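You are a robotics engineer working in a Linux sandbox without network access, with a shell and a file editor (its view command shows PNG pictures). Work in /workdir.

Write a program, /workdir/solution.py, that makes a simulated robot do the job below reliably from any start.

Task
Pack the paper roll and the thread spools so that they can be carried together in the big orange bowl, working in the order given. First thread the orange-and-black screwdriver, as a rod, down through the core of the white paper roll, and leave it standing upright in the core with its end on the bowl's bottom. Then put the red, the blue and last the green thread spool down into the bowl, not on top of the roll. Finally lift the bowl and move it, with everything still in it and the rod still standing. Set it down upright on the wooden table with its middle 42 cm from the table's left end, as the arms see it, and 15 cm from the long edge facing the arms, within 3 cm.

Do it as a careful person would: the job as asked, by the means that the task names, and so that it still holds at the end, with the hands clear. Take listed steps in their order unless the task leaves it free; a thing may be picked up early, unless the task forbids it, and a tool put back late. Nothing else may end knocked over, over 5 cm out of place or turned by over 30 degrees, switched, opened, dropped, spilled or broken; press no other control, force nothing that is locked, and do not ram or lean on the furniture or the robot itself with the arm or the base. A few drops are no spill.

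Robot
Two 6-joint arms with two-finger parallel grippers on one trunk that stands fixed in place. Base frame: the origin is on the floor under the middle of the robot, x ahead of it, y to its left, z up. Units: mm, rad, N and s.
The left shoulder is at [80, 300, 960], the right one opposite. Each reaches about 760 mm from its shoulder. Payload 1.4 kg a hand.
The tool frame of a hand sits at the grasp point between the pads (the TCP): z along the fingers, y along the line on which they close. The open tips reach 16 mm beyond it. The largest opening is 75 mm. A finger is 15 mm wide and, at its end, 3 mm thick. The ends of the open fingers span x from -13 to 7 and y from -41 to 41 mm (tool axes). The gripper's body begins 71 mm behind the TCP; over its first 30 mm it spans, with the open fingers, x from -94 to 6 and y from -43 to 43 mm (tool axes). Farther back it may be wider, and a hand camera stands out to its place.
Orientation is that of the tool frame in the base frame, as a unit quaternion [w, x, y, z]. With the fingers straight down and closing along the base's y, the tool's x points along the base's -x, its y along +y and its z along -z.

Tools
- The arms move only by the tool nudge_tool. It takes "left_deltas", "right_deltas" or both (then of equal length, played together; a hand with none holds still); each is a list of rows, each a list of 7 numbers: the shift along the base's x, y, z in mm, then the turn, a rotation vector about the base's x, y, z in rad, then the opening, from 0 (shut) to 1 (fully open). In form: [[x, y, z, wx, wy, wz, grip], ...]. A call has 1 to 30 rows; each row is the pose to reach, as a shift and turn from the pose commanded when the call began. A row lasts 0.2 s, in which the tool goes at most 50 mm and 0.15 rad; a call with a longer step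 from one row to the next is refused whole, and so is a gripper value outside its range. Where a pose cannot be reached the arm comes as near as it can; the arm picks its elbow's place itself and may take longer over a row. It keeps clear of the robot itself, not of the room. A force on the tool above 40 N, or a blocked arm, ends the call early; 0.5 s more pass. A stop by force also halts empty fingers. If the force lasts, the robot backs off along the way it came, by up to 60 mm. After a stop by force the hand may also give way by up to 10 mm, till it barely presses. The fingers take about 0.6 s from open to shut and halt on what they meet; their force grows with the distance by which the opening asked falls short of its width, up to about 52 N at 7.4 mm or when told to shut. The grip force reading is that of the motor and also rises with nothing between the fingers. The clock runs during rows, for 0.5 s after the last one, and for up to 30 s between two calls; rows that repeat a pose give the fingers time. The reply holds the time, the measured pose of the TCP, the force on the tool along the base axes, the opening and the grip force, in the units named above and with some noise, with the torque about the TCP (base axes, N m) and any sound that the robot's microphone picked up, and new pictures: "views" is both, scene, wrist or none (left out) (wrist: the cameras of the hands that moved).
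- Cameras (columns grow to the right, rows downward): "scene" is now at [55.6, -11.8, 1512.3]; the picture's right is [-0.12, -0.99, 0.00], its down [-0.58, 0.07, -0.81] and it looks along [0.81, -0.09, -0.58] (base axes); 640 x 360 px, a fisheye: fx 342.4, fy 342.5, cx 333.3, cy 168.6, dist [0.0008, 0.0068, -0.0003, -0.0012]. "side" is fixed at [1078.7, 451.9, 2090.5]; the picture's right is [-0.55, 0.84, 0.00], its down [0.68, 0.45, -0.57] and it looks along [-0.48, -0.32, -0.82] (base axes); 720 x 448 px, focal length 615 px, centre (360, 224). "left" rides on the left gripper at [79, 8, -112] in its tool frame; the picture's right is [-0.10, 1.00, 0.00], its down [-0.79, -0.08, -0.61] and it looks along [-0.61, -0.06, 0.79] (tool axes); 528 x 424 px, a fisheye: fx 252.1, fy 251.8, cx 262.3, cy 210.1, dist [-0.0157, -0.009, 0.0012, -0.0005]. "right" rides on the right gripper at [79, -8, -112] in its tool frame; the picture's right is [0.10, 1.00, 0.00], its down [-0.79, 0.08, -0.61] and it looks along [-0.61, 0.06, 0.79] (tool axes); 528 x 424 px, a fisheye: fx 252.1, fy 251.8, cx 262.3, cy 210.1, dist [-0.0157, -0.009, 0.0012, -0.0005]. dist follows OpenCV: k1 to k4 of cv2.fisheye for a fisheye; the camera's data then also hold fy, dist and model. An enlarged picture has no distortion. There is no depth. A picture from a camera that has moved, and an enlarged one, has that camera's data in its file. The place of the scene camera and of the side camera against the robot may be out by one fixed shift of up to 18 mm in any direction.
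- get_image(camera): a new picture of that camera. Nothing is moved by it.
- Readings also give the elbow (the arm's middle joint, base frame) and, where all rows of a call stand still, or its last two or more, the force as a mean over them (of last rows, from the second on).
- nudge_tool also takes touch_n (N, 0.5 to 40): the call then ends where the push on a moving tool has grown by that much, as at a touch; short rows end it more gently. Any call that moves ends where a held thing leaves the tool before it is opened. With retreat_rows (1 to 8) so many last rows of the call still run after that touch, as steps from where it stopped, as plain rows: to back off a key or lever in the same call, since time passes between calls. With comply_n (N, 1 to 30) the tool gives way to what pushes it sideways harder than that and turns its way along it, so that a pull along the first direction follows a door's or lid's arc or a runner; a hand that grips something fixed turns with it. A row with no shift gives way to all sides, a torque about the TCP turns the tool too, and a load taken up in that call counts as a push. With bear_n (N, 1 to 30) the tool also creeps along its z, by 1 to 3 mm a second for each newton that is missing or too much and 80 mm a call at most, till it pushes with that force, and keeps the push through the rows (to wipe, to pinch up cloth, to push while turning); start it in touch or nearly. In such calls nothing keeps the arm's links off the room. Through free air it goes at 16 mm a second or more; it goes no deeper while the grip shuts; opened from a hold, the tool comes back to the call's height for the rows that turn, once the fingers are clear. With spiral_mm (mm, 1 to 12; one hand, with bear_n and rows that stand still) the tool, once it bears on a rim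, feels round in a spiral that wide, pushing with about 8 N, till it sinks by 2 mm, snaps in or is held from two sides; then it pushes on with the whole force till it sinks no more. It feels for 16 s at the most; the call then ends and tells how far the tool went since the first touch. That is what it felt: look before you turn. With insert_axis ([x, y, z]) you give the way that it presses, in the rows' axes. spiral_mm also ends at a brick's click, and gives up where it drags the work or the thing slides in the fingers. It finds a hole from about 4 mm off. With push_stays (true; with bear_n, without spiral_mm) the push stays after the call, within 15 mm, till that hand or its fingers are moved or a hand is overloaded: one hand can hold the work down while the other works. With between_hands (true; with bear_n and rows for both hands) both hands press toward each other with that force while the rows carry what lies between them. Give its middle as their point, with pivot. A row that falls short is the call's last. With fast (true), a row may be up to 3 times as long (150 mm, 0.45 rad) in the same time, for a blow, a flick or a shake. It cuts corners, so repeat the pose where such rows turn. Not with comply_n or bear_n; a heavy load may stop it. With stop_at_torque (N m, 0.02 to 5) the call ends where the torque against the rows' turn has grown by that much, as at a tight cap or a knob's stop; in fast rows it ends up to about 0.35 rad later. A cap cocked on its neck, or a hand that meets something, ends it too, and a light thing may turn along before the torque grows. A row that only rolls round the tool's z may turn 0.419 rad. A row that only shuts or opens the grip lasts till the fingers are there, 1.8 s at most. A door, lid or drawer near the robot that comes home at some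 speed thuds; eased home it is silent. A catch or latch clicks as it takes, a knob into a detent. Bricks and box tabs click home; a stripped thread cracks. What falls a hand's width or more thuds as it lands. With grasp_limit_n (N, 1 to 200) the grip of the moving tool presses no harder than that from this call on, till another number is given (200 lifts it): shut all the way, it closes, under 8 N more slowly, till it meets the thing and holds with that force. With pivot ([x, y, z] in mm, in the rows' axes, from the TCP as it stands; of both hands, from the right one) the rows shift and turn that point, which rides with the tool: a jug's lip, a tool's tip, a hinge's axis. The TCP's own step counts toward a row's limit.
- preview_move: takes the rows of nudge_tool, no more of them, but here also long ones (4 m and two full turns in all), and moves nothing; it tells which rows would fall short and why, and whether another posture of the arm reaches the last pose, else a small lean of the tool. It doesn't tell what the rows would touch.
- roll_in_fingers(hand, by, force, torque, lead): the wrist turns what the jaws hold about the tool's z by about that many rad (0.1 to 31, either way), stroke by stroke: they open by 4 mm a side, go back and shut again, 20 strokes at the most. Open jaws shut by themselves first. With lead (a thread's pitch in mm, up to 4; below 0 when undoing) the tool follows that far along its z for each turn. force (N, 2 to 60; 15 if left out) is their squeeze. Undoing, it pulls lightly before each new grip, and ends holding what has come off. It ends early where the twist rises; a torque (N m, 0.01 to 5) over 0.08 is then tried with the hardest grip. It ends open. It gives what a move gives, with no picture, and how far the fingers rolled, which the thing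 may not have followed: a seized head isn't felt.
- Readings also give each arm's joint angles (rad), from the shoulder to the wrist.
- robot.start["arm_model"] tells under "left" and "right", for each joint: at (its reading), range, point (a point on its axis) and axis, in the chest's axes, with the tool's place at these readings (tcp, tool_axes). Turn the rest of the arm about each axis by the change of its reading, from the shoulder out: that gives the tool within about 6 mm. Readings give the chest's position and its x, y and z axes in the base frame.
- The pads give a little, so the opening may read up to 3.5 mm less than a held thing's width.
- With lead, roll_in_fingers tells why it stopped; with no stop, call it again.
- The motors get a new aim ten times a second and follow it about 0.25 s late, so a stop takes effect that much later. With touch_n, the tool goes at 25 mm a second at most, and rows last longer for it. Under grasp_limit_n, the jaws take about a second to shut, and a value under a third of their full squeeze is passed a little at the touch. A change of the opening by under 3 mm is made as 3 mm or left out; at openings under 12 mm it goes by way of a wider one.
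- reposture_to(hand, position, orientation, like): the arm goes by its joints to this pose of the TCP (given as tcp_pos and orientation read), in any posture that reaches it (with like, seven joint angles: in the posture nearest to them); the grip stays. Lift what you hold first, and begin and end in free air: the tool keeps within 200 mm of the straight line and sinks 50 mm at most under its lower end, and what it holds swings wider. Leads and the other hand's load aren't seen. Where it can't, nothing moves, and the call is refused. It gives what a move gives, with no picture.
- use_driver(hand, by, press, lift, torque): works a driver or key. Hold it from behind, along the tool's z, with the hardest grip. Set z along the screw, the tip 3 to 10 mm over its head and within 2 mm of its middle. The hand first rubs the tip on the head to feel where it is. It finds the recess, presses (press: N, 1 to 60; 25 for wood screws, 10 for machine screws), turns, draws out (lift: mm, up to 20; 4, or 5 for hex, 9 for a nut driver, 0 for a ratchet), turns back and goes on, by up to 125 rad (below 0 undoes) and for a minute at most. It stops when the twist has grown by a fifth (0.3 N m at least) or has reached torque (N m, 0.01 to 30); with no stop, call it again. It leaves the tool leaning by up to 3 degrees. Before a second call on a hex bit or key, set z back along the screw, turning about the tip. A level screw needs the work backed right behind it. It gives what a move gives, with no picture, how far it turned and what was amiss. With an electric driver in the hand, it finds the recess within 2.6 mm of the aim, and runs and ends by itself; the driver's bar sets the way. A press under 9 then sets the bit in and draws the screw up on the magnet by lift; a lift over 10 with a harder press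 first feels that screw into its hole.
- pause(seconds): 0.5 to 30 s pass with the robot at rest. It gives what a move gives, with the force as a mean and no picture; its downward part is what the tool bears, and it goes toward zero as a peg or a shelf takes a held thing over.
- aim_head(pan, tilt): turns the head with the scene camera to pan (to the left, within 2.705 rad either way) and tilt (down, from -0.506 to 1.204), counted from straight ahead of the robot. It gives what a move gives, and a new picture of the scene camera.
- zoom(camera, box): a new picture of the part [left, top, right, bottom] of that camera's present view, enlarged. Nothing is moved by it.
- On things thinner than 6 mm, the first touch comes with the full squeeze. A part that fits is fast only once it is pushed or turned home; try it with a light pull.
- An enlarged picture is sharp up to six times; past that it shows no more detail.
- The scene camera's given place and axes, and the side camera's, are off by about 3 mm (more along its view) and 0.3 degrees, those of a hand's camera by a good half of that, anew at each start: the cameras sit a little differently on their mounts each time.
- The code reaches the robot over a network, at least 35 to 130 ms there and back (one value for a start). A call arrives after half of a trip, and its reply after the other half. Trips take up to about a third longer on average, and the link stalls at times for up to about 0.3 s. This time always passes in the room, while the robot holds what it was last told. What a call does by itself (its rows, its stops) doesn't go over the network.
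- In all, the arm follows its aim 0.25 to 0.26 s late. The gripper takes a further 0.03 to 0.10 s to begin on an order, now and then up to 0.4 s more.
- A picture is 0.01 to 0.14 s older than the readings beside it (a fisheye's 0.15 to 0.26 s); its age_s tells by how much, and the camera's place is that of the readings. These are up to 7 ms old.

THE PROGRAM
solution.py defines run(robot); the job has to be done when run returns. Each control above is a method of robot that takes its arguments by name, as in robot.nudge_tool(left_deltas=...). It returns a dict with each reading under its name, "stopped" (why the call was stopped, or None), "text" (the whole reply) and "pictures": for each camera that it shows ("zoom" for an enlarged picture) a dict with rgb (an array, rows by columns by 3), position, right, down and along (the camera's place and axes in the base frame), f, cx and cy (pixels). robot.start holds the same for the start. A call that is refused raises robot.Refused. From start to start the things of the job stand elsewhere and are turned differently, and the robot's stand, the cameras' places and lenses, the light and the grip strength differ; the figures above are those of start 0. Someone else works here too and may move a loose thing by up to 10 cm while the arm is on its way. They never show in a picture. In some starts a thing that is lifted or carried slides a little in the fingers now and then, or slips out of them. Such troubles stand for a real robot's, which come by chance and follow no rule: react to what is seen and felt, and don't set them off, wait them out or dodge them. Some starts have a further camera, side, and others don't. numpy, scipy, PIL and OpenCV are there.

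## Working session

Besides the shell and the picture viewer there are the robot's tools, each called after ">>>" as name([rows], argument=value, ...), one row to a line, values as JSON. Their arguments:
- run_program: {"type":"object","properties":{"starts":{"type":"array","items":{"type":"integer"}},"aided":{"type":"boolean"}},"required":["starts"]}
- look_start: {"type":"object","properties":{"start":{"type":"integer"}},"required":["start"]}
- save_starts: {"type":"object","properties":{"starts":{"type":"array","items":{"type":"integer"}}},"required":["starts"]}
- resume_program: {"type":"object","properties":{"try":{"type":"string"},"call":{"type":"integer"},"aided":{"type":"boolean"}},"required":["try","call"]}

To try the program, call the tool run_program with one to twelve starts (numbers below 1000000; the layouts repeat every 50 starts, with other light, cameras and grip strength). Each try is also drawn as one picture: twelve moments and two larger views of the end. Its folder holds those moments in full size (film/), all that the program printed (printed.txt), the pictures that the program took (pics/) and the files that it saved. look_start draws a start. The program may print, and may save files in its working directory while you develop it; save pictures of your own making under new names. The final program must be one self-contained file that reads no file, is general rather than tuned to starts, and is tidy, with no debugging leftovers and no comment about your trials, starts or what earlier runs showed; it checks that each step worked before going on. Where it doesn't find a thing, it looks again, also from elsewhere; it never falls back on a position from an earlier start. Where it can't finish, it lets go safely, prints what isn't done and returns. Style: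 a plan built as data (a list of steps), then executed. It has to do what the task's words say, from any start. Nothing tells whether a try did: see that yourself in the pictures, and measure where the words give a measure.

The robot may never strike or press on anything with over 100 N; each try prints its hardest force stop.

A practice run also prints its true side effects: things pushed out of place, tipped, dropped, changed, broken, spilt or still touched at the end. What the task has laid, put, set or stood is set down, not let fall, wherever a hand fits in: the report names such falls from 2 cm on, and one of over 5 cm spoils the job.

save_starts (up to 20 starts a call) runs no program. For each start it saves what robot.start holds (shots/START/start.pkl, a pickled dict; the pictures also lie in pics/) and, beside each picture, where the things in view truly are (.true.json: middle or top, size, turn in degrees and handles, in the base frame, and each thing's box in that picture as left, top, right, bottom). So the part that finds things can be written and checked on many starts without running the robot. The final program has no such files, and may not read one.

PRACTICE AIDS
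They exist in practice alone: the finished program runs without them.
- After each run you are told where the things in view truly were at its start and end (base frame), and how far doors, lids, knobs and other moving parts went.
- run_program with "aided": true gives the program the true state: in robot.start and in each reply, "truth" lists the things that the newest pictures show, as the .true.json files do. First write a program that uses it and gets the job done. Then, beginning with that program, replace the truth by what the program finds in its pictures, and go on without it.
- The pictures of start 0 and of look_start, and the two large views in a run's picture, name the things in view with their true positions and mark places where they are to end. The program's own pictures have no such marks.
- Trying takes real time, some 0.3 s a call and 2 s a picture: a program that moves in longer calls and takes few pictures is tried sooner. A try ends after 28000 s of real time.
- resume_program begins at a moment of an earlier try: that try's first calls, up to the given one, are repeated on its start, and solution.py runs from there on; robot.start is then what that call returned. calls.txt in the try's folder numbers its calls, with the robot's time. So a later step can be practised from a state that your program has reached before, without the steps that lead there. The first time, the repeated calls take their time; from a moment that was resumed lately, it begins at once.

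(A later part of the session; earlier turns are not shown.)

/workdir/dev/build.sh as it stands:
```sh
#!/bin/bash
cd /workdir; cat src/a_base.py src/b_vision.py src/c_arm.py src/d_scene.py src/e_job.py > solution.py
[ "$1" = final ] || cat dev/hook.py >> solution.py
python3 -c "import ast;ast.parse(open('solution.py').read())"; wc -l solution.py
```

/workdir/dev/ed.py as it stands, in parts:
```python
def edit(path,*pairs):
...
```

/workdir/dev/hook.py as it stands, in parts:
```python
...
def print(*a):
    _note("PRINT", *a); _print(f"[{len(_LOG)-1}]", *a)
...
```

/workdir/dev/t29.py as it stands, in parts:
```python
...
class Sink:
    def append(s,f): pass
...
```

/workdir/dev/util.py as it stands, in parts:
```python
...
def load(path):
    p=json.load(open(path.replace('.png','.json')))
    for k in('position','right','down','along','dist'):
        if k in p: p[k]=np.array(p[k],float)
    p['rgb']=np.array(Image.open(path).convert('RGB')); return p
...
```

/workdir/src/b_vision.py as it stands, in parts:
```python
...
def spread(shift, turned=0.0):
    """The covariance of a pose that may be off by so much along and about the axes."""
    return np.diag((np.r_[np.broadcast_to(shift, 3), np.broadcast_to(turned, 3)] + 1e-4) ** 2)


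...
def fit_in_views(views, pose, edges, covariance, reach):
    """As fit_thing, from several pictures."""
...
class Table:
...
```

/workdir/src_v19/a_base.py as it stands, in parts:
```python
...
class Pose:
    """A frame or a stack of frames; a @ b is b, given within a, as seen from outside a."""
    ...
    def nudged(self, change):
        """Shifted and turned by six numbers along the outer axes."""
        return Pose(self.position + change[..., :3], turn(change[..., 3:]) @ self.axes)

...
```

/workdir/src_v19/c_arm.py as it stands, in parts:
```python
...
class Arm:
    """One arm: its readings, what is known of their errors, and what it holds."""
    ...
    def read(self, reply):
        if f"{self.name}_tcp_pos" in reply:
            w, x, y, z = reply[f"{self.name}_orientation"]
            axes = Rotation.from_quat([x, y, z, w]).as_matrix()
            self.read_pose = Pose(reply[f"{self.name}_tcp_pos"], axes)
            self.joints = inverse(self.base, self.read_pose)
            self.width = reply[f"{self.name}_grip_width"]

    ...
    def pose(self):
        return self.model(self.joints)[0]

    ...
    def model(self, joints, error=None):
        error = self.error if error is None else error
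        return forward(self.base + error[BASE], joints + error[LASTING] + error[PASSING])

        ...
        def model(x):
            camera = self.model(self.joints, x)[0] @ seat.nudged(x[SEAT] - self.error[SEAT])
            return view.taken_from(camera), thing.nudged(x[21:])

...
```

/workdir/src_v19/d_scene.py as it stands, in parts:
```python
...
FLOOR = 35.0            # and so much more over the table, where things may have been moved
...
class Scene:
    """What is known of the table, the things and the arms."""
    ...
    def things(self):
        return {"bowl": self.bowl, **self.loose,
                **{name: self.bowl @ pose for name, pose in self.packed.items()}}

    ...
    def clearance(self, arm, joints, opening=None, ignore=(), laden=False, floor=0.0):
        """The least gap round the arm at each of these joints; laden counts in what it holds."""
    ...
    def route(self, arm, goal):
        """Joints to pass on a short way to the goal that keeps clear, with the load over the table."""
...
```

```bash
cd /workdir && cat src/c_arm.py; cat dev/ed.py; cat dev/t29.py; cat dev/hook.py
```

```text
# ---------------------------------------------------------------- the arms

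# The six joints used here are: azimuth, shoulder, elbow, pitch, yaw and roll.
JOINT_LOW = np.array([-1.6, -1.4, 0.50, -1.536, -1.536, -1.92])
JOINT_HIGH = np.array([1.6, 2.0, 2.9, 1.536, 1.536, 1.92])
SHOULDER_OUT, UPPER_ARM, WRIST_LINK = 20.0, 264.0, 74.0
FOREARM = np.array([245.0, 0.0, 60.0])
TOOL_OFFSET = np.array([44.0, 0.0, 166.3])
DOWNWARD = np.diag([-1.0, 1.0, -1.0])
CAMERA_AT = np.array([79.0, 0.0, -112.0])
CLEAR_SIGHT = np.array([-0.25, 0.0, 0.97])    # from the camera, past the fingers
FULL_OPENING = 75.0
PAD = np.array([-4.0, 0.0, 3.0])              # the middle of the fingers' ends

# A finger as (z, lowest x, thickness) in the tool's frame; its other side is at x = 6.
FINGER = np.array([(-68, -96, 30), (-52, -96, 28), (-45, -72, 24), (-33, -55, 18), (-23, -45, 13),
                   (-13, -34, 9), (0, -22, 6), (8, -14, 4.5), (16, -6, 3)])
FINGER_SKIN = np.array([
    (x, y, z) for z in np.r_[16:-30:-5, -36:-69:-8]
    for low, thick in [[np.interp(z, FINGER[:, 0], FINGER[:, k]) for k in (1, 2)]]
    for x in np.linspace(low, 6, 2 + int(-low / 22)) for y in (0, thick)])
# The rest of the hand as spheres (x, y, z, radius), and the whole of it roughly.
HAND = np.array(
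    [(x, y, -79, 10) for x in np.linspace(-82, -4, 5) for y in np.linspace(-40, 40, 5)]
    + [(-44, 0, z, 30) for z in (-112, -130, -148)] + [(-81, 0, -95, 15), (-44, 0, -166, 40)]
    + [(x, 0, -113, 8) for x in range(-10, 70, 13)] + [(79, 0, -113, 25)], float)
ROUGH_HAND = np.array([(-8, 0, -15, 45), (-44, 0, -75, 68), (-44, 0, -150, 45),
                       (30, 0, -113, 25), (79, 0, -113, 25)], float)

# What may be wrong with an arm's readings: lasting errors of its joints, errors of its
# joints that go with the posture, its base's place, and its camera's seat.
LASTING, PASSING, BASE, SEAT = slice(0, 6), slice(6, 12), slice(12, 15), slice(15, 21)
ERROR_SPREAD = np.r_[np.radians([1.5, 1.5, 1.5, 3, 3, 4.5]), np.radians([0.3, 0.3, 0.3, 0.5, 0.5, 0.5]),
                     [9, 9, 7], [1.2, 1.2, 1.5], np.radians([0.2, 0.2, 0.2])]

# Friction holds a joint until its aim leads it by about this much.
SLACK = np.radians([0.18, 0.42, 0.26, 0.26, 0.25, 0.28])


def forward(base, joints):
    """The tool's pose, and spheres round the forearm and the wrist."""
    azimuth, shoulder, elbow, pitch, yaw, roll = np.moveaxis(joints, -1, 0)
    plane = turn(UP, azimuth)
    elbow_at = base + apply(plane, SHOULDER_OUT * X + apply(turn(Y, shoulder), UPPER_ARM * UP))
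    pitch_at = elbow_at + apply(plane @ turn(Y, shoulder + elbow - np.pi / 2), FOREARM)
    link = plane @ turn(Y, shoulder + elbow + pitch - np.pi)
    wrist_at = pitch_at - WRIST_LINK * link[..., 2]
    axes = link @ turn(X, yaw) @ turn(UP, roll) @ DOWNWARD
    centres = [elbow_at + share * (pitch_at - elbow_at) for share in (0, 0.25, 0.5, 0.75, 1)]
    centres = np.stack(centres + [wrist_at + 50 * link[..., 0]], -2)
    return Pose(wrist_at + apply(axes, TOOL_OFFSET), axes), centres


def inverse(base, pose):
    """The joints for a pose of the tool; beyond reach the elbow comes out straight."""
    wrist = pose.position - apply(pose.axes, TOOL_OFFSET) - base
    azimuth = bearing(wrist)
    rest = turn(UP, -azimuth) @ pose.axes @ DOWNWARD
    yaw = np.arcsin(np.clip(-rest[..., 1, 2], -1, 1))
    tilt = np.arctan2(rest[..., 0, 2], rest[..., 2, 2])
    roll = np.arctan2(rest[..., 1, 0], rest[..., 1, 1])
    out = norm(wrist[..., :2]) + WRIST_LINK * np.sin(tilt) - SHOULDER_OUT
    up = wrist[..., 2] + WRIST_LINK * np.cos(tilt)
    lower = norm(FOREARM)
    bend = np.arccos(np.clip((out ** 2 + up ** 2 - UPPER_ARM ** 2 - lower ** 2)
                             / (2 * UPPER_ARM * lower), -1, 1))
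    shoulder = np.arctan2(out, up) - np.arctan2(lower * np.sin(bend), UPPER_ARM + lower * np.cos(bend))
    elbow = bend + np.arctan2(FOREARM[2], FOREARM[0])
    return np.stack([azimuth, shoulder, elbow, tilt + np.pi - shoulder - elbow, yaw, roll], -1)


def leeway(joints):
    """How far the joints are from their limits."""
    return np.minimum(joints - JOINT_LOW, JOINT_HIGH - joints).min(-1)


def hand_axes(direction, tilt, side=0.0):
    """The fingers tilted from the vertical toward a direction, and then sideways."""
    return turn(UP, direction) @ turn(X, side) @ turn(Y, -tilt) @ DOWNWARD


def way_out(pose):
    """The most upward way that runs along the fingers' faces."""
    across = pose.axes[..., 1]
    return unit(UP - times(across[..., 2], across))


def hand_spheres(opening):
    finger = FINGER_SKIN + 0.5 * opening * Y
    skin = np.concatenate([finger, finger * (1, -1, 1)])
    return np.r_[np.c_[skin, np.zeros(len(skin))], HAND]


class Arm:
    """One arm: its readings, what is known of their errors, and what it holds."""

    def __init__(self, name, start):
        self.name = name
        self.side = 1 if name == "left" else -1
        self.base = np.array([60.0, 300.0 * self.side, 960.0])
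        self.parking = np.array([0.9 * self.side, 0, 1.5, 1.3, 0, 0])
        self.read(start)
        self.lens = View(start["pictures"][name])
        self.seat = self.read_pose.inverse @ self.lens.camera
        self.forget_errors()
        self.command = self.read_pose
        self.lead = np.zeros(6)
        self.opening = FULL_OPENING
        self.load = None        # the name of the thing in the fingers
        self.hold = None        # its pose in the tool's frame
        self.grasp = None       # the tool's pose when it took it

    def forget_errors(self):
        self.error, self.covariance = np.zeros(21), np.diag(ERROR_SPREAD ** 2)
        self.sighted_at = self.joints

    def read(self, reply):
        if f"{self.name}_tcp_pos" in reply:
            w, x, y, z = reply[f"{self.name}_orientation"]
            axes = Rotation.from_quat([x, y, z, w]).as_matrix()
            self.read_pose = Pose(reply[f"{self.name}_tcp_pos"], axes)
            self.joints = inverse(self.base, self.read_pose)
            self.width = reply[f"{self.name}_grip_width"]

    @property
    def pose(self):
        return self.model(self.joints)[0]

    @property
    def lag(self):
        """How far the tool is held up above where it was sent."""
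        return self.read_pose.position[2] - self.command.position[2]

    @property
    def holds(self):
        """Whether the fingers are still kept apart by the load."""
        return self.width > 1.2

    def model(self, joints, error=None):
        error = self.error if error is None else error
        return forward(self.base + error[BASE], joints + error[LASTING] + error[PASSING])

    def joints_for(self, pose):
        return inverse(self.base + self.error[BASE], pose) - self.error[LASTING] - self.error[PASSING]

    def looks_off(self, way, joints):
        """A cost for how far from a direction the hand's camera looks: 4 at a right angle."""
        return 4 - 4 * self.model(joints)[0].axes @ CLEAR_SIGHT @ unit(way)

    def spheres(self, joints, hand):
        """Centres and radii of the arm's spheres, with those given for the hand."""
        pose, links = self.model(joints)
        return (np.concatenate([pose.carry(hand[:, :3]), links], -2),
                np.r_[hand[:, 3], np.full(links.shape[-2], 45.0)])

    def parts(self):
        """The arm as convex clouds of points."""
        centres, radii = self.spheres(self.joints, hand_spheres(self.width))
        balls = centres[:, None] + times(radii[:, None] + 2, unit(combinations(*[(-1, 0, 1)] * 3).T))
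        fingers = 2 * len(FINGER_SKIN)
        return [*balls[:fingers].reshape(2, -1, 3), *balls[fingers:]]

    def aims(self, rows):
        """The poses to ask for, row by row, so that friction and load leave the arm at these joints."""
        before, leads = self.lead, []
        for step in np.diff(rows, axis=0, prepend=[self.joints]):
            self.lead = np.clip(self.lead + 3 * step, -SLACK, SLACK)
            leads.append(self.lead - before)
        return forward(self.base, rows + leads)[0].nudged(self.read_pose.change_to(self.command))

    def true_view(self, view):
        """A picture of this arm's camera, just taken, as from where that camera truly is."""
        seat = self.read_pose.inverse @ view.camera
        return view.taken_from(self.pose @ seat.nudged(self.error[SEAT]))

    def sight(self, view, thing, edges, covariance, reach, least):
        """Learn from a picture of a thing where the arm and the thing are; None if it isn't there."""
        seat = self.pose.inverse @ view.camera

        def model(x):
            camera = self.model(self.joints, x)[0] @ seat.nudged(x[SEAT] - self.error[SEAT])
            return view.taken_from(camera), thing.nudged(x[21:])

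        kept = np.ones(21)
        kept[PASSING] = np.exp(-norm(self.joints - self.sighted_at))
        prior = self.covariance * np.outer(kept, kept) + np.diag((1 - kept ** 2) * ERROR_SPREAD ** 2)
        x, posterior, support = fit_edges(model, edges, np.r_[kept * self.error, np.zeros(6)],
                                          linalg.block_diag(prior, covariance), reach)
        if support < least:
            return None
        self.error, self.covariance, self.sighted_at = x[:21], posterior[:21, :21], self.joints
        return thing.nudged(x[21:])


def edit(path,*pairs):
    s=open('/workdir/src/'+path+'.py').read()
    for old,new in zip(pairs[::2],pairs[1::2]):
        if isinstance(old,tuple):
            a=s.index(old[0]); b=s.index(old[1],a) if old[1] else len(s); s=s[:a]+new+s[b:]
        else:
            assert s.count(old)==1,(s.count(old),old); s=s.replace(old,new)
    open('/workdir/src/'+path+'.py','w').write(s)
import sys,pickle,types,io,contextlib,cv2,numpy as np
sys.path.insert(0,'/workdir/dev'); import replay as R
run=sys.argv[1]
L=pickle.load(open(run+'/log.pkl','rb')); M=types.ModuleType('sol'); sys.modules['sol']=M; G=M.__dict__
exec(compile(open(run+'/solution.py').read(),'sol','exec'),G); G['_KEEP']=True
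class Sink:
    def append(s,f): pass
G['_FITS']=Sink(); G['_pack']=lambda r:None
def state(sc):
    pp=lambda p:(np.array(p.position),np.array(p.axes)) if p else None
    return dict(table=(sc.table.corner,sc.table.inward,sc.table.rightward),bowl=pp(sc.bowl),loose={k:pp(v) for k,v in sc.loose.items()},packed={k:pp(v) for k,v in sc.packed.items()},clutter=sc.clutter_from,
        arms=[dict(joints=a.joints,error=a.error,opening=a.opening,width=a.width,load=a.load,hold=pp(a.hold)) for a in sc.arms])
S=[]
sp=G['spool_placing']
def f(sc,arm):
    w=sp(sc,arm); s=sc.bowl.inverse@w[-1]@arm.hold; S.append(('place',len(G['_LOG'])-1,state(sc)))
    sys.stderr.write(f"{len(G['_LOG'])-1} {arm.load} plan h {s.position[2]:.0f} r {np.linalg.norm(s.position[:2]):.0f} lean {s.lean:.2f} tilt {np.arccos(-w[-1].axis[2]):.2f} hold {arm.hold.position}\n"); return w
G['spool_placing']=f
fi=G['Rig'].fingers
def g(self,arms,op):
    a=arms[0]
    if 30<op<40 and a.name=='left' and a.hold and len(arms)==1: sys.stderr.write(f"   released at {(self.scene.bowl.inverse@a.pose@a.hold).position[2]:.0f}\n")
    return fi(self,arms,op)
G['Rig'].fingers=g
ro=G['Scene'].route
def r(sc,arm,goal):
    try: return ro(sc,arm,goal)
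    except G['Trouble']: S.append(('route',goal,state(sc))); raise
G['Scene'].route=r
try:
    with contextlib.redirect_stdout(io.StringIO()): G['run'](R.Fake(L,int(sys.argv[2])))
except R.End: pass
pickle.dump(S,open('dev/state_'+run.split('/')[-1]+'.pkl','wb'))


# ================= development hook (not part of the final program)
import pickle as _pk, sys as _sys, traceback as _tb, io as _io
np.set_printoptions(precision=1, suppress=True, linewidth=200)
_LOG = []; _TRACE = []
def _note(*a):
    _TRACE.append(f"[{len(_LOG)-1}] " + " ".join(str(x) for x in a))
def _pack(r):
    r = dict(r)
    if r.get("pictures"):
        r["pictures"] = {k: {**p, "rgb": cv2.imencode(".png", p["rgb"])[1]} for k, p in r["pictures"].items()}
    return r
class _Rec:
    def __init__(s, robot):
        s.robot = robot; s.start = dict(robot.start); s.Refused = robot.Refused
        if "left" not in (s.start.get("pictures") or {}):
            s.start["pictures"] = {c: robot.get_image(camera=c)["pictures"][c] for c in ("left", "right")}
        _LOG.append(("start", {}, _pack(s.start)))
    def __getattr__(s, name):
        def f(**kw):
            who = ">".join(fr.name for fr in _tb.extract_stack()[:-2] if fr.name in Job.__dict__ or fr.name in Rig.__dict__)
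            who = who.replace(">send", "").replace("perform>", "").replace(">straight>play", "").replace(">through>play", "").replace(">picture", "").replace(">lower>close_in", ">lower")
            try: r = getattr(s.robot, name)(**kw)
            except s.Refused as e:
                _LOG.append((name, kw, {"refused": str(e)})); _note(who, name, "REFUSED", e); raise
            _LOG.append((name, kw, _pack(r)))
            ex = ""
            for h in ("left", "right"):
                if h + "_deltas" in kw:
                    ex += f" {h[0]}:{len(kw[h+'_deltas'])} p{np.array(r[h+'_tcp_pos'])} F{np.array(r[h+'_wrist_force'])} w{r[h+'_grip_width']}"
            if name == "nudge_tool" and _GOAL: ex += " miss " + " ".join(str(a.model(inverse(a.base, Pose(r[a.name+'_tcp_pos'], Rotation.from_quat(np.roll(r[a.name+'_orientation'],-1)).as_matrix())))[0].position - t.position) for a, t in _GOAL.items())
            _note(who, name if name != "nudge_tool" else "", kw.get("camera", ""), ex, r.get("stopped") or "", [l for l in r["text"].split("\n") if "reach" in l or "sound" in l or "heard" in l] or "")
            return r
        return f
_GOAL = {}
_st = Rig.straight
def _straight(self, targets, *a, **k):
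    _GOAL.update(targets)
    try: return _st(self, targets, *a, **k)
    finally: _GOAL.clear()
Rig.straight = _straight
_fe = fit_edges
_FITS = []
def fit_edges(model, edges, mean, covariance, reach, *a, **k):
    x, c, su = _fe(model, edges, mean, covariance, reach, *a, **k)
    v0, p0 = model(mean); v1, p1 = model(x)
    d = (v1.camera.inverse @ p1).position - (v0.camera.inverse @ p0).position
    if _KEEP: _FITS.append((len(_LOG) - 1, edges, v0, p0, v1, p1, su))
    if _sys._getframe(2).f_code.co_name not in ("fit_spool",):
        _note("   fit", edges.__name__, f"{su:.2f}", "moved", v0.camera.axes @ d, "at", p1.position)
    return x, c, su
_KEEP = False
_print = print
def print(*a):
    _note("PRINT", *a); _print(f"[{len(_LOG)-1}]", *a)
_run = run
def run(robot):
    try: _run(_Rec(robot))
    finally:
        if not _KEEP:
            _pk.dump(_LOG, open("log.pkl", "wb")); open("trace.txt", "w").write("\n".join(_TRACE) + "\n")
```

```bash
cd /workdir && cat > /tmp/e1.py <<'EOF'
import sys; sys.path.insert(0,'/workdir/dev')
from ed import edit
edit('b_vision',
'''    """As fit_thing, from several pictures."""''','''    """As fit_thing, from several pictures and with a support for each."""''',
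'''    return pose.nudged(x), np.mean(supports)''','''    return pose.nudged(x), np.array(supports)''',
'''            rod, support = fit_in_views(views, rod, rod_edges, spread(reach, reach / 60), reach)
        fits.append((rod, support))''','''            rod, supports = fit_in_views(views, rod, rod_edges, spread(reach, reach / 60), reach)
        fits.append((rod, supports.mean()))''')
edit('e_job',
'''        thing, support = changed if changed[1] > kept[1] + 0.1 else kept
        if support < 0.33:''','''        thing, supports = changed if changed[1].mean() > kept[1].mean() + 0.1 else kept
        if supports.mean() < 0.33 and supports.max() < 0.5:''')
EOF
python3 /tmp/e1.py && dev/build.sh && cat > dev/t30.py <<'EOF'
import sys,pickle,types,numpy as np,time
M=types.ModuleType('sol'); sys.modules['sol']=M; G=M.__dict__
src=''.join(open('/workdir/src/'+f+'.py').read() for f in ('a_base','b_vision','c_arm','d_scene','e_job'))
exec(compile(src,'sol','exec'),G); globals().update({k:v for k,v in G.items() if not k.startswith('__')})
np.set_printoptions(precision=2,suppress=True,linewidth=200)
start=pickle.load(open('/workdir/shots/0/start.pkl','rb'))
def build(st):
    arms=[Arm(n,start) for n in ('left','right')]; sc=Scene(arms)
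    P=lambda p:Pose(*p) if p else None
    sc.table=Table(*st['table']); sc.bowl=P(st['bowl']); sc.loose={k:P(v) for k,v in st['loose'].items()}; sc.packed={k:P(v) for k,v in st['packed'].items()}; sc.clutter_from=st['clutter']
    for a,d in zip(arms,st['arms']):
        a.joints=d['joints']; a.error=d['error']; a.opening=d['opening']; a.width=d['width']; a.load=d['load']; a.hold=P(d['hold'])
    return sc
if __name__=='__main__':
    S=pickle.load(open('/workdir/dev/state_029_start59.pkl','rb'))
    for kind,goal,st in S:
        if kind!='route': continue
        sc=build(st); a=sc.arms[0]
        print(a.joints,goal,a.load,a.pose.position,a.model(goal)[0].position,sc.bowl.position,sc.things['screwdriver'].position,sc.things['screwdriver'].axis, sc.clutter_from)
        print(sc.clearance(a,np.array([a.joints,goal]),laden=True,floor=FLOOR))
        for seed in range(8):
            sc.random=np.random.default_rng(seed); t=time.time()
            try: r=sc.route(a,goal); print(len(r),round(time.time()-t,1))
            except Trouble as e: print(e,round(time.time()-t,1))
EOF
OMP_NUM_THREADS=1 timeout 500 python3 dev/t30.py
```

```text
2043 solution.py
[-0.29  0.54  1.14  1.33 -0.77 -1.35] [-0.94  0.75  0.69  0.85  0.65  0.59] green [437.77  92.08 997.61] [ 458.38 -126.26 1069.13] [ 545.55 -122.72  898.29] [ 520.26 -118.59 1053.21] [-0.27 -0.01  0.96] 690.9832316317003
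[19.77 21.5 ]
3 0.1
4 0.2
4 0.4
4 0.3
3 0.4
3 0.1
4 0.3
3 0.2
```

```bash
cd /workdir && python3 - <<'EOF'
import sys; sys.path.insert(0,'/workdir/dev')
from ed import edit
edit('d_scene','for scatter in (0.0, 0.2, 0.35, 0.6):','for scatter in (0.0, 0.2, 0.35, 0.6, 0.25, 0.35, 0.45):')
EOF
sed -i 's/range(8)/range(100)/; s/try: r=sc.route(a,goal); print(len(r),round(time.time()-t,1))/try: r=sc.route(a,goal); print(len(r),end=" ")/' dev/t30.py; OMP_NUM_THREADS=1 timeout 500 python3 dev/t30.py; dev/build.sh; cp -r src src_v20
```

```text
[-0.29  0.54  1.14  1.33 -0.77 -1.35] [-0.94  0.75  0.69  0.85  0.65  0.59] green [437.77  92.08 997.61] [ 458.38 -126.26 1069.13] [ 545.55 -122.72  898.29] [ 520.26 -118.59 1053.21] [-0.27 -0.01  0.96] 690.9832316317003
[19.77 21.5 ]
3 4 4 4 3 3 4 3 3 3 3 3 4 4 4 3 3 4 4 4 4 3 4 3 4 4 4 4 4 4 3 4 3 4 4 3 4 3 4 4 3 3 4 3 4 3 3 3 4 3 4 3 4 3 3 3 4 3 3 4 4 4 3 3 4 4 4 4 4 3 4 3 3 3 4 4 3 3 4 4 3 4 4 3 4 4 4 4 3 3 3 3 4 4 4 4 4 4 4 3 2043 solution.py
```

>>> run_program(starts=[62,63,64,65,66,67,68,69,70,71,72,73])

```text
start 62: the program ran to its end; ended at 601 s after 311 calls; force stops 0; side effects: none; picture: runs/030_start62/film.png
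truly, at the start (base frame, mm): cross screwdriver middle [477.0, -384.0, 915.0], turned -132.0 degrees; mixbowl top [533.0, -150.0, 907.0], turned 90.0 degrees; red thread spool middle [658.0, 237.0, 922.0], turned -2.0 degrees; plastic bowl middle [533.0, -150.0, 951.0], turned 90.0 degrees; blue thread spool middle [470.0, 87.0, 922.0], turned 48.0 degrees; green thread spool middle [513.0, 206.0, 922.0], turned -37.0 degrees; table edge top [485.0, -550.0, 900.0], turned 90.0 degrees; whole milk bottle middle [723.0, -580.0, 994.0], turned -90.0 degrees; green mug middle [737.0, -448.0, 945.0], turned -110.0 degrees
truly, at the end (base frame, mm): cross screwdriver middle [509.0, -33.0, 1007.0], turned 112.0 degrees; mixbowl top [504.0, -20.0, 907.0], turned 90.0 degrees; red thread spool middle [448.0, 15.0, 952.0], turned -12.0 degrees; plastic bowl middle [504.0, -20.0, 951.0], turned 90.0 degrees; blue thread spool middle [473.0, 37.0, 950.0], turned 65.0 degrees; green thread spool middle [503.0, 47.0, 952.0], turned -19.0 degrees; table edge top [485.0, -550.0, 900.0], turned 90.0 degrees
truly, parts that move: spinner lid turns from 0 (shut) to 100 (open) degrees: -0 at the start, -0 to -0 on the way, -0 at the end; spinner basket turns from 0 (shut) to 360 (open) degrees: 0 at the start, 0 to 0 on the way, 0 at the end; spinner crank turns from 0 (shut) to 360 (open) degrees: -0 at the start, -0 to -0 on the way, -0 at the end
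[44] stand the screwdriver in the roll's core: stopped in row 6 (right hand): the held thing left the tool; the commanded pose is now the measured one
[57] stand the screwdriver in the roll's core: something is in the way
[85] stand the screwdriver in the roll's core: it is no longer where it was
[98] stand the screwdriver in the roll's core: stopped in row 6 (right hand): the held thing left the tool; the commanded pose is now the measured one
[113] stand the screwdriver in the roll's core: stopped in row 6 (right hand): the held thing left the tool; the commanded pose is now the measured one
[276] carry the bowl to its place: stopped in row 8 (right hand): the held thing left the tool; the commanded pose is now the measured one
[311] Done.

start 63: the program ran to its end; ended at 390 s after 206 calls; force stops 0; side effects: none; picture: runs/030_start63/film.png
truly, at the start (base frame, mm): cross screwdriver middle [588.0, -395.0, 915.0], turned 78.0 degrees; mixbowl top [550.0, -97.0, 907.0], turned 90.0 degrees; red thread spool middle [616.0, 120.0, 922.0], turned 180.0 degrees; plastic bowl middle [550.0, -97.0, 951.0], turned 90.0 degrees; blue thread spool middle [549.0, 234.0, 922.0], turned -129.0 degrees; green thread spool middle [530.0, 158.0, 922.0], turned 178.0 degrees; table edge top [535.0, -450.0, 900.0], turned 90.0 degrees; toilet roll middle [550.0, -97.0, 956.0], turned 90.0 degrees
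truly, at the end (base frame, mm): cross screwdriver middle [558.0, 77.0, 1008.0], turned -171.0 degrees; mixbowl top [545.0, 75.0, 907.0], turned 91.0 degrees; red thread spool middle [493.0, 116.0, 951.0], turned 175.0 degrees; plastic bowl middle [545.0, 75.0, 951.0], turned 91.0 degrees; blue thread spool middle [525.0, 139.0, 953.0], turned -123.0 degrees; green thread spool middle [478.0, 68.0, 954.0], turned -98.0 degrees; table edge top [535.0, -450.0, 900.0], turned 90.0 degrees
truly, parts that move: egg cooker switch turns from 0 (shut) to 18 (open) degrees: 0 at the start, 0 to 0 on the way, 0 at the end
[206] Done.

start 64: the program ran to its end; ended at 378 s after 204 calls; force stops 0; side effects: none; picture: runs/030_start64/film.png
truly, at the start (base frame, mm): cross screwdriver middle [473.0, -250.0, 915.0], turned 149.0 degrees; mixbowl top [500.0, -28.0, 907.0], turned 90.0 degrees; red thread spool middle [504.0, 300.0, 922.0], turned -79.0 degrees; plastic bowl middle [500.0, -28.0, 951.0], turned 90.0 degrees; blue thread spool middle [517.0, 221.0, 922.0], turned 165.0 degrees; green thread spool middle [375.0, 182.0, 922.0], turned -135.0 degrees; table edge top [485.0, -400.0, 900.0], turned 90.0 degrees; toilet roll middle [500.0, -28.0, 956.0], turned 90.0 degrees; lettuce leaf middle [700.0, 212.0, 915.0], turned 94.0 degrees; green mug middle [704.0, -326.0, 945.0], turned -110.0 degrees; whole milk bottle middle [690.0, -458.0, 994.0], turned -90.0 degrees; salad dish middle [700.0, 122.0, 912.0], turned 90.0 degrees; water jug middle [718.0, 383.0, 980.0], turned -95.0 degrees; lettuce leaf middle [700.0, 122.0, 915.0], turned 90.0 degrees
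truly, at the end (base frame, mm): cross screwdriver middle [514.0, 127.0, 1007.0], turned -151.0 degrees; mixbowl top [501.0, 123.0, 907.0], turned 91.0 degrees; red thread spool middle [449.0, 165.0, 951.0], turned -57.0 degrees; plastic bowl middle [501.0, 123.0, 951.0], turned 91.0 degrees; blue thread spool middle [434.0, 125.0, 954.0], turned -133.0 degrees; green thread spool middle [485.0, 189.0, 954.0], turned -120.0 degrees; table edge top [485.0, -400.0, 900.0], turned 90.0 degrees; lid middle [690.0, -458.0, 1083.0], turned -90.0 degrees
[37] stand the screwdriver in the roll's core: it is no longer where it was
[204] Done.

start 65: the program ran to its end; ended at 362 s after 196 calls; force stops 0; side effects: none; picture: runs/030_start65/film.png
truly, at the start (base frame, mm): cross screwdriver middle [442.0, -319.0, 915.0], turned -177.0 degrees; mixbowl top [500.0, -100.0, 907.0], turned 90.0 degrees; red thread spool middle [583.0, 253.0, 922.0], turned -54.0 degrees; plastic bowl middle [500.0, -100.0, 951.0], turned 90.0 degrees; blue thread spool middle [533.0, 140.0, 922.0], turned -52.0 degrees; green thread spool middle [474.0, 163.0, 922.0], turned -58.0 degrees; table edge top [485.0, -550.0, 900.0], turned 90.0 degrees; water jug middle [718.0, 311.0, 980.0], turned -95.0 degrees; lettuce leaf middle [700.0, 140.0, 915.0], turned 94.0 degrees; whole milk bottle middle [690.0, -530.0, 994.0], turned -90.0 degrees; toilet roll middle [500.0, -100.0, 956.0], turned 90.0 degrees
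truly, at the end (base frame, mm): cross screwdriver middle [515.0, -17.0, 1008.0], turned 173.0 degrees; mixbowl top [502.0, -17.0, 907.0], turned 91.0 degrees; red thread spool middle [460.0, 31.0, 951.0], turned -95.0 degrees; plastic bowl middle [502.0, -17.0, 951.0], turned 91.0 degrees; blue thread spool middle [438.0, -1.0, 950.0], turned -28.0 degrees; green thread spool middle [499.0, 50.0, 953.0], turned -39.0 degrees; table edge top [485.0, -550.0, 900.0], turned 90.0 degrees; lid middle [690.0, -530.0, 1083.0], turned -90.0 degrees
[196] Done.

start 66: the program ran to its end; ended at 329 s after 183 calls; force stops 0; side effects: none; picture: runs/030_start66/film.png
truly, at the start (base frame, mm): cross screwdriver middle [487.0, -293.0, 915.0], turned 85.0 degrees; red thread spool middle [619.0, 307.0, 922.0], turned 122.0 degrees; plastic bowl middle [600.0, -12.0, 951.0], turned 90.0 degrees; blue thread spool middle [564.0, 146.0, 922.0], turned -88.0 degrees; green thread spool middle [491.0, 233.0, 922.0], turned -9.0 degrees; table edge top [585.0, -350.0, 900.0], turned 90.0 degrees; toilet roll middle [600.0, -12.0, 956.0], turned 90.0 degrees
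truly, at the end (base frame, mm): cross screwdriver middle [613.0, 185.0, 1007.0], turned -157.0 degrees; mixbowl top [601.0, 177.0, 907.0], turned 88.0 degrees; red thread spool middle [545.0, 212.0, 953.0], turned 136.0 degrees; plastic bowl middle [601.0, 177.0, 951.0], turned 88.0 degrees; blue thread spool middle [573.0, 237.0, 951.0], turned -73.0 degrees; green thread spool middle [536.0, 162.0, 951.0], turned 84.0 degrees; table edge top [585.0, -350.0, 900.0], turned 90.0 degrees
[183] Done.

start 67: the program ran to its end; ended at 339 s after 184 calls; force stops 0; side effects: none; picture: runs/030_start67/film.png
truly, at the start (base frame, mm): cross screwdriver middle [451.0, -474.0, 915.0], turned -97.0 degrees; mixbowl top [500.0, -156.0, 907.0], turned 90.0 degrees; red thread spool middle [569.0, 275.0, 922.0], turned -125.0 degrees; plastic bowl middle [500.0, -156.0, 951.0], turned 90.0 degrees; blue thread spool middle [526.0, 205.0, 922.0], turned 2.0 degrees; green thread spool middle [417.0, 78.0, 922.0], turned -99.0 degrees; table edge top [485.0, -500.0, 900.0], turned 90.0 degrees; whole milk bottle middle [690.0, -586.0, 994.0], turned -90.0 degrees; green mug middle [704.0, -454.0, 945.0], turned -110.0 degrees; water jug middle [718.0, 255.0, 980.0], turned -95.0 degrees; lid middle [690.0, -586.0, 1083.0], turned -90.0 degrees; toilet roll middle [500.0, -156.0, 956.0], turned 90.0 degrees; lettuce leaf middle [700.0, 84.0, 915.0], turned 94.0 degrees
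truly, at the end (base frame, mm): cross screwdriver middle [513.0, 27.0, 1008.0], turned 174.0 degrees; mixbowl top [499.0, 29.0, 907.0], turned 91.0 degrees; red thread spool middle [452.0, 75.0, 951.0], turned -144.0 degrees; plastic bowl middle [499.0, 29.0, 951.0], turned 91.0 degrees; blue thread spool middle [488.0, 95.0, 953.0], turned -2.0 degrees; green thread spool middle [433.0, 40.0, 952.0], turned -11.0 degrees; table edge top [485.0, -500.0, 900.0], turned 90.0 degrees; lid middle [690.0, -586.0, 1083.0], turned -90.0 degrees
[184] Done.

start 68: the program ran to its end; ended at 401 s after 204 calls; force stops 0; side effects: none; picture: runs/030_start68/film.png
truly, at the start (base frame, mm): cross screwdriver middle [503.0, -345.0, 915.0], turned -98.0 degrees; mixbowl top [500.0, -91.0, 907.0], turned 90.0 degrees; red thread spool middle [543.0, 178.0, 922.0], turned -108.0 degrees; plastic bowl middle [500.0, -91.0, 951.0], turned 90.0 degrees; blue thread spool middle [424.0, 199.0, 922.0], turned -93.0 degrees; green thread spool middle [401.0, 152.0, 922.0], turned -10.0 degrees; table edge top [485.0, -450.0, 900.0], turned 90.0 degrees; lettuce leaf middle [700.0, 149.0, 915.0], turned 94.0 degrees; water jug middle [718.0, 320.0, 980.0], turned -95.0 degrees; whole milk bottle middle [690.0, -521.0, 994.0], turned -90.0 degrees; toilet roll middle [500.0, -91.0, 956.0], turned 90.0 degrees
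truly, at the end (base frame, mm): cross screwdriver middle [487.0, 93.0, 1006.0], turned -59.0 degrees; mixbowl top [501.0, 86.0, 907.0], turned 88.0 degrees; red thread spool middle [448.0, 127.0, 952.0], turned -76.0 degrees; plastic bowl middle [501.0, 86.0, 951.0], turned 88.0 degrees; blue thread spool middle [492.0, 152.0, 955.0], turned -83.0 degrees; green thread spool middle [434.0, 84.0, 954.0], turned 80.0 degrees; table edge top [485.0, -450.0, 900.0], turned 90.0 degrees; lid middle [690.0, -521.0, 1083.0], turned -90.0 degrees; whole milk bottle middle [690.0, -521.0, 994.0], turned -90.0 degrees
[204] Done.

start 69: the program ran to its end; ended at 361 s after 199 calls; force stops 0; side effects: none; picture: runs/030_start69/film.png
truly, at the start (base frame, mm): cross screwdriver middle [578.0, -343.0, 915.0], turned -17.0 degrees; mixbowl top [550.0, -65.0, 907.0], turned 90.0 degrees; red thread spool middle [627.0, 162.0, 922.0], turned -122.0 degrees; plastic bowl middle [550.0, -65.0, 951.0], turned 90.0 degrees; blue thread spool middle [478.0, 305.0, 922.0], turned 176.0 degrees; green thread spool middle [434.0, 119.0, 922.0], turned -3.0 degrees; table edge top [535.0, -400.0, 900.0], turned 90.0 degrees; toilet roll middle [550.0, -65.0, 956.0], turned 90.0 degrees
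truly, at the end (base frame, mm): cross screwdriver middle [564.0, 114.0, 1007.0], turned 146.0 degrees; mixbowl top [552.0, 124.0, 907.0], turned 90.0 degrees; red thread spool middle [501.0, 167.0, 951.0], turned -126.0 degrees; plastic bowl middle [552.0, 124.0, 951.0], turned 90.0 degrees; blue thread spool middle [485.0, 126.0, 955.0], turned -119.0 degrees; green thread spool middle [540.0, 190.0, 953.0], turned 25.0 degrees; table edge top [535.0, -400.0, 900.0], turned 90.0 degrees
[199] Done.

start 70: the program ran to its end; ended at 325 s after 178 calls; force stops 0; side effects: none; picture: runs/030_start70/film.png
truly, at the start (base frame, mm): cross screwdriver middle [481.0, -344.0, 915.0], turned 88.0 degrees; mixbowl top [500.0, -114.0, 907.0], turned 90.0 degrees; red thread spool middle [478.0, 303.0, 922.0], turned 98.0 degrees; plastic bowl middle [500.0, -114.0, 951.0], turned 90.0 degrees; blue thread spool middle [564.0, 106.0, 922.0], turned 147.0 degrees; green thread spool middle [546.0, 213.0, 922.0], turned 166.0 degrees; table edge top [485.0, -550.0, 900.0], turned 90.0 degrees; water jug middle [718.0, 297.0, 980.0], turned -95.0 degrees; lettuce leaf middle [700.0, 126.0, 915.0], turned 94.0 degrees; whole milk bottle middle [690.0, -544.0, 994.0], turned -90.0 degrees; toilet roll middle [500.0, -114.0, 956.0], turned 90.0 degrees
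truly, at the end (base frame, mm): cross screwdriver middle [514.0, -27.0, 1007.0], turned 148.0 degrees; mixbowl top [502.0, -20.0, 907.0], turned 91.0 degrees; red thread spool middle [455.0, 26.0, 951.0], turned 140.0 degrees; plastic bowl middle [502.0, -20.0, 951.0], turned 91.0 degrees; blue thread spool middle [498.0, 47.0, 952.0], turned 115.0 degrees; green thread spool middle [438.0, -3.0, 950.0], turned -120.0 degrees; table edge top [485.0, -550.0, 900.0], turned 90.0 degrees
[178] Done.

start 71: the program ran to its end; ended at 380 s after 203 calls; force stops 0; side effects: none; picture: runs/030_start71/film.png
truly, at the start (base frame, mm): cross screwdriver middle [495.0, -267.0, 915.0], turned 3.0 degrees; mixbowl top [500.0, -99.0, 907.0], turned 90.0 degrees; red thread spool middle [618.0, 304.0, 922.0], turned -41.0 degrees; plastic bowl middle [500.0, -99.0, 951.0], turned 90.0 degrees; blue thread spool middle [570.0, 132.0, 922.0], turned 169.0 degrees; green thread spool middle [480.0, 225.0, 922.0], turned -79.0 degrees; table edge top [485.0, -450.0, 900.0], turned 90.0 degrees; toilet roll middle [500.0, -99.0, 956.0], turned 90.0 degrees; green mug middle [704.0, -397.0, 945.0], turned -110.0 degrees; water jug middle [718.0, 312.0, 980.0], turned -95.0 degrees; lettuce leaf middle [700.0, 141.0, 915.0], turned 94.0 degrees
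truly, at the end (base frame, mm): cross screwdriver middle [515.0, 94.0, 1007.0], turned -146.0 degrees; mixbowl top [504.0, 85.0, 907.0], turned 94.0 degrees; red thread spool middle [450.0, 122.0, 950.0], turned -91.0 degrees; plastic bowl middle [504.0, 85.0, 951.0], turned 94.0 degrees; blue thread spool middle [485.0, 149.0, 954.0], turned 163.0 degrees; green thread spool middle [438.0, 82.0, 953.0], turned 12.0 degrees; table edge top [485.0, -450.0, 900.0], turned 90.0 degrees; lid middle [690.0, -529.0, 1083.0], turned -90.0 degrees
[203] Done.

start 72: the program ran to its end; ended at 373 s after 195 calls; force stops 0; side effects: none; picture: runs/030_start72/film.png
truly, at the start (base frame, mm): cross screwdriver middle [539.0, -176.0, 915.0], turned -5.0 degrees; red thread spool middle [573.0, 407.0, 922.0], turned 137.0 degrees; plastic bowl middle [500.0, -6.0, 951.0], turned 90.0 degrees; blue thread spool middle [494.0, 340.0, 922.0], turned 179.0 degrees; green thread spool middle [403.0, 184.0, 922.0], turned -13.0 degrees; table edge top [485.0, -450.0, 900.0], turned 90.0 degrees; toilet roll middle [500.0, -6.0, 956.0], turned 90.0 degrees; lettuce leaf middle [700.0, 234.0, 915.0], turned 94.0 degrees; green mug middle [704.0, -304.0, 945.0], turned -110.0 degrees; whole milk bottle middle [690.0, -436.0, 994.0], turned -90.0 degrees; salad dish middle [700.0, 144.0, 912.0], turned 90.0 degrees; lettuce leaf middle [700.0, 144.0, 915.0], turned 90.0 degrees; water jug middle [718.0, 405.0, 980.0], turned -95.0 degrees
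truly, at the end (base frame, mm): cross screwdriver middle [516.0, 85.0, 1007.0], turned -158.0 degrees; mixbowl top [504.0, 81.0, 907.0], turned 91.0 degrees; red thread spool middle [448.0, 117.0, 953.0], turned 136.0 degrees; plastic bowl middle [504.0, 81.0, 951.0], turned 91.0 degrees; blue thread spool middle [437.0, 71.0, 954.0], turned -115.0 degrees; green thread spool middle [487.0, 145.0, 953.0], turned -3.0 degrees; table edge top [485.0, -450.0, 900.0], turned 90.0 degrees
[195] Done.

start 73: the program ran to its end; ended at 370 s after 199 calls; force stops 0; side effects: none; picture: runs/030_start73/film.png
truly, at the start (base frame, mm): cross screwdriver middle [558.0, -311.0, 915.0], turned 151.0 degrees; mixbowl top [550.0, -70.0, 907.0], turned 90.0 degrees; red thread spool middle [646.0, 378.0, 922.0], turned -110.0 degrees; plastic bowl middle [550.0, -70.0, 951.0], turned 90.0 degrees; blue thread spool middle [593.0, 89.0, 922.0], turned -89.0 degrees; green thread spool middle [486.0, 88.0, 922.0], turned 43.0 degrees; table edge top [535.0, -500.0, 900.0], turned 90.0 degrees; toilet roll middle [550.0, -70.0, 956.0], turned 90.0 degrees
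truly, at the end (base frame, mm): cross screwdriver middle [562.0, 15.0, 1006.0], turned 148.0 degrees; mixbowl top [550.0, 29.0, 907.0], turned 87.0 degrees; red thread spool middle [503.0, 74.0, 950.0], turned -160.0 degrees; plastic bowl middle [550.0, 29.0, 951.0], turned 87.0 degrees; blue thread spool middle [485.0, 42.0, 952.0], turned -54.0 degrees; green thread spool middle [539.0, 94.0, 953.0], turned 53.0 degrees; table edge top [535.0, -500.0, 900.0], turned 90.0 degrees
truly, parts that move: frother button slides from 0 (shut) to 3 (open) mm: -0 at the start, -0 to -0 on the way, -0 at the end
[188] carry the bowl to its place: the bowl has slid in the fingers
[199] Done.
```

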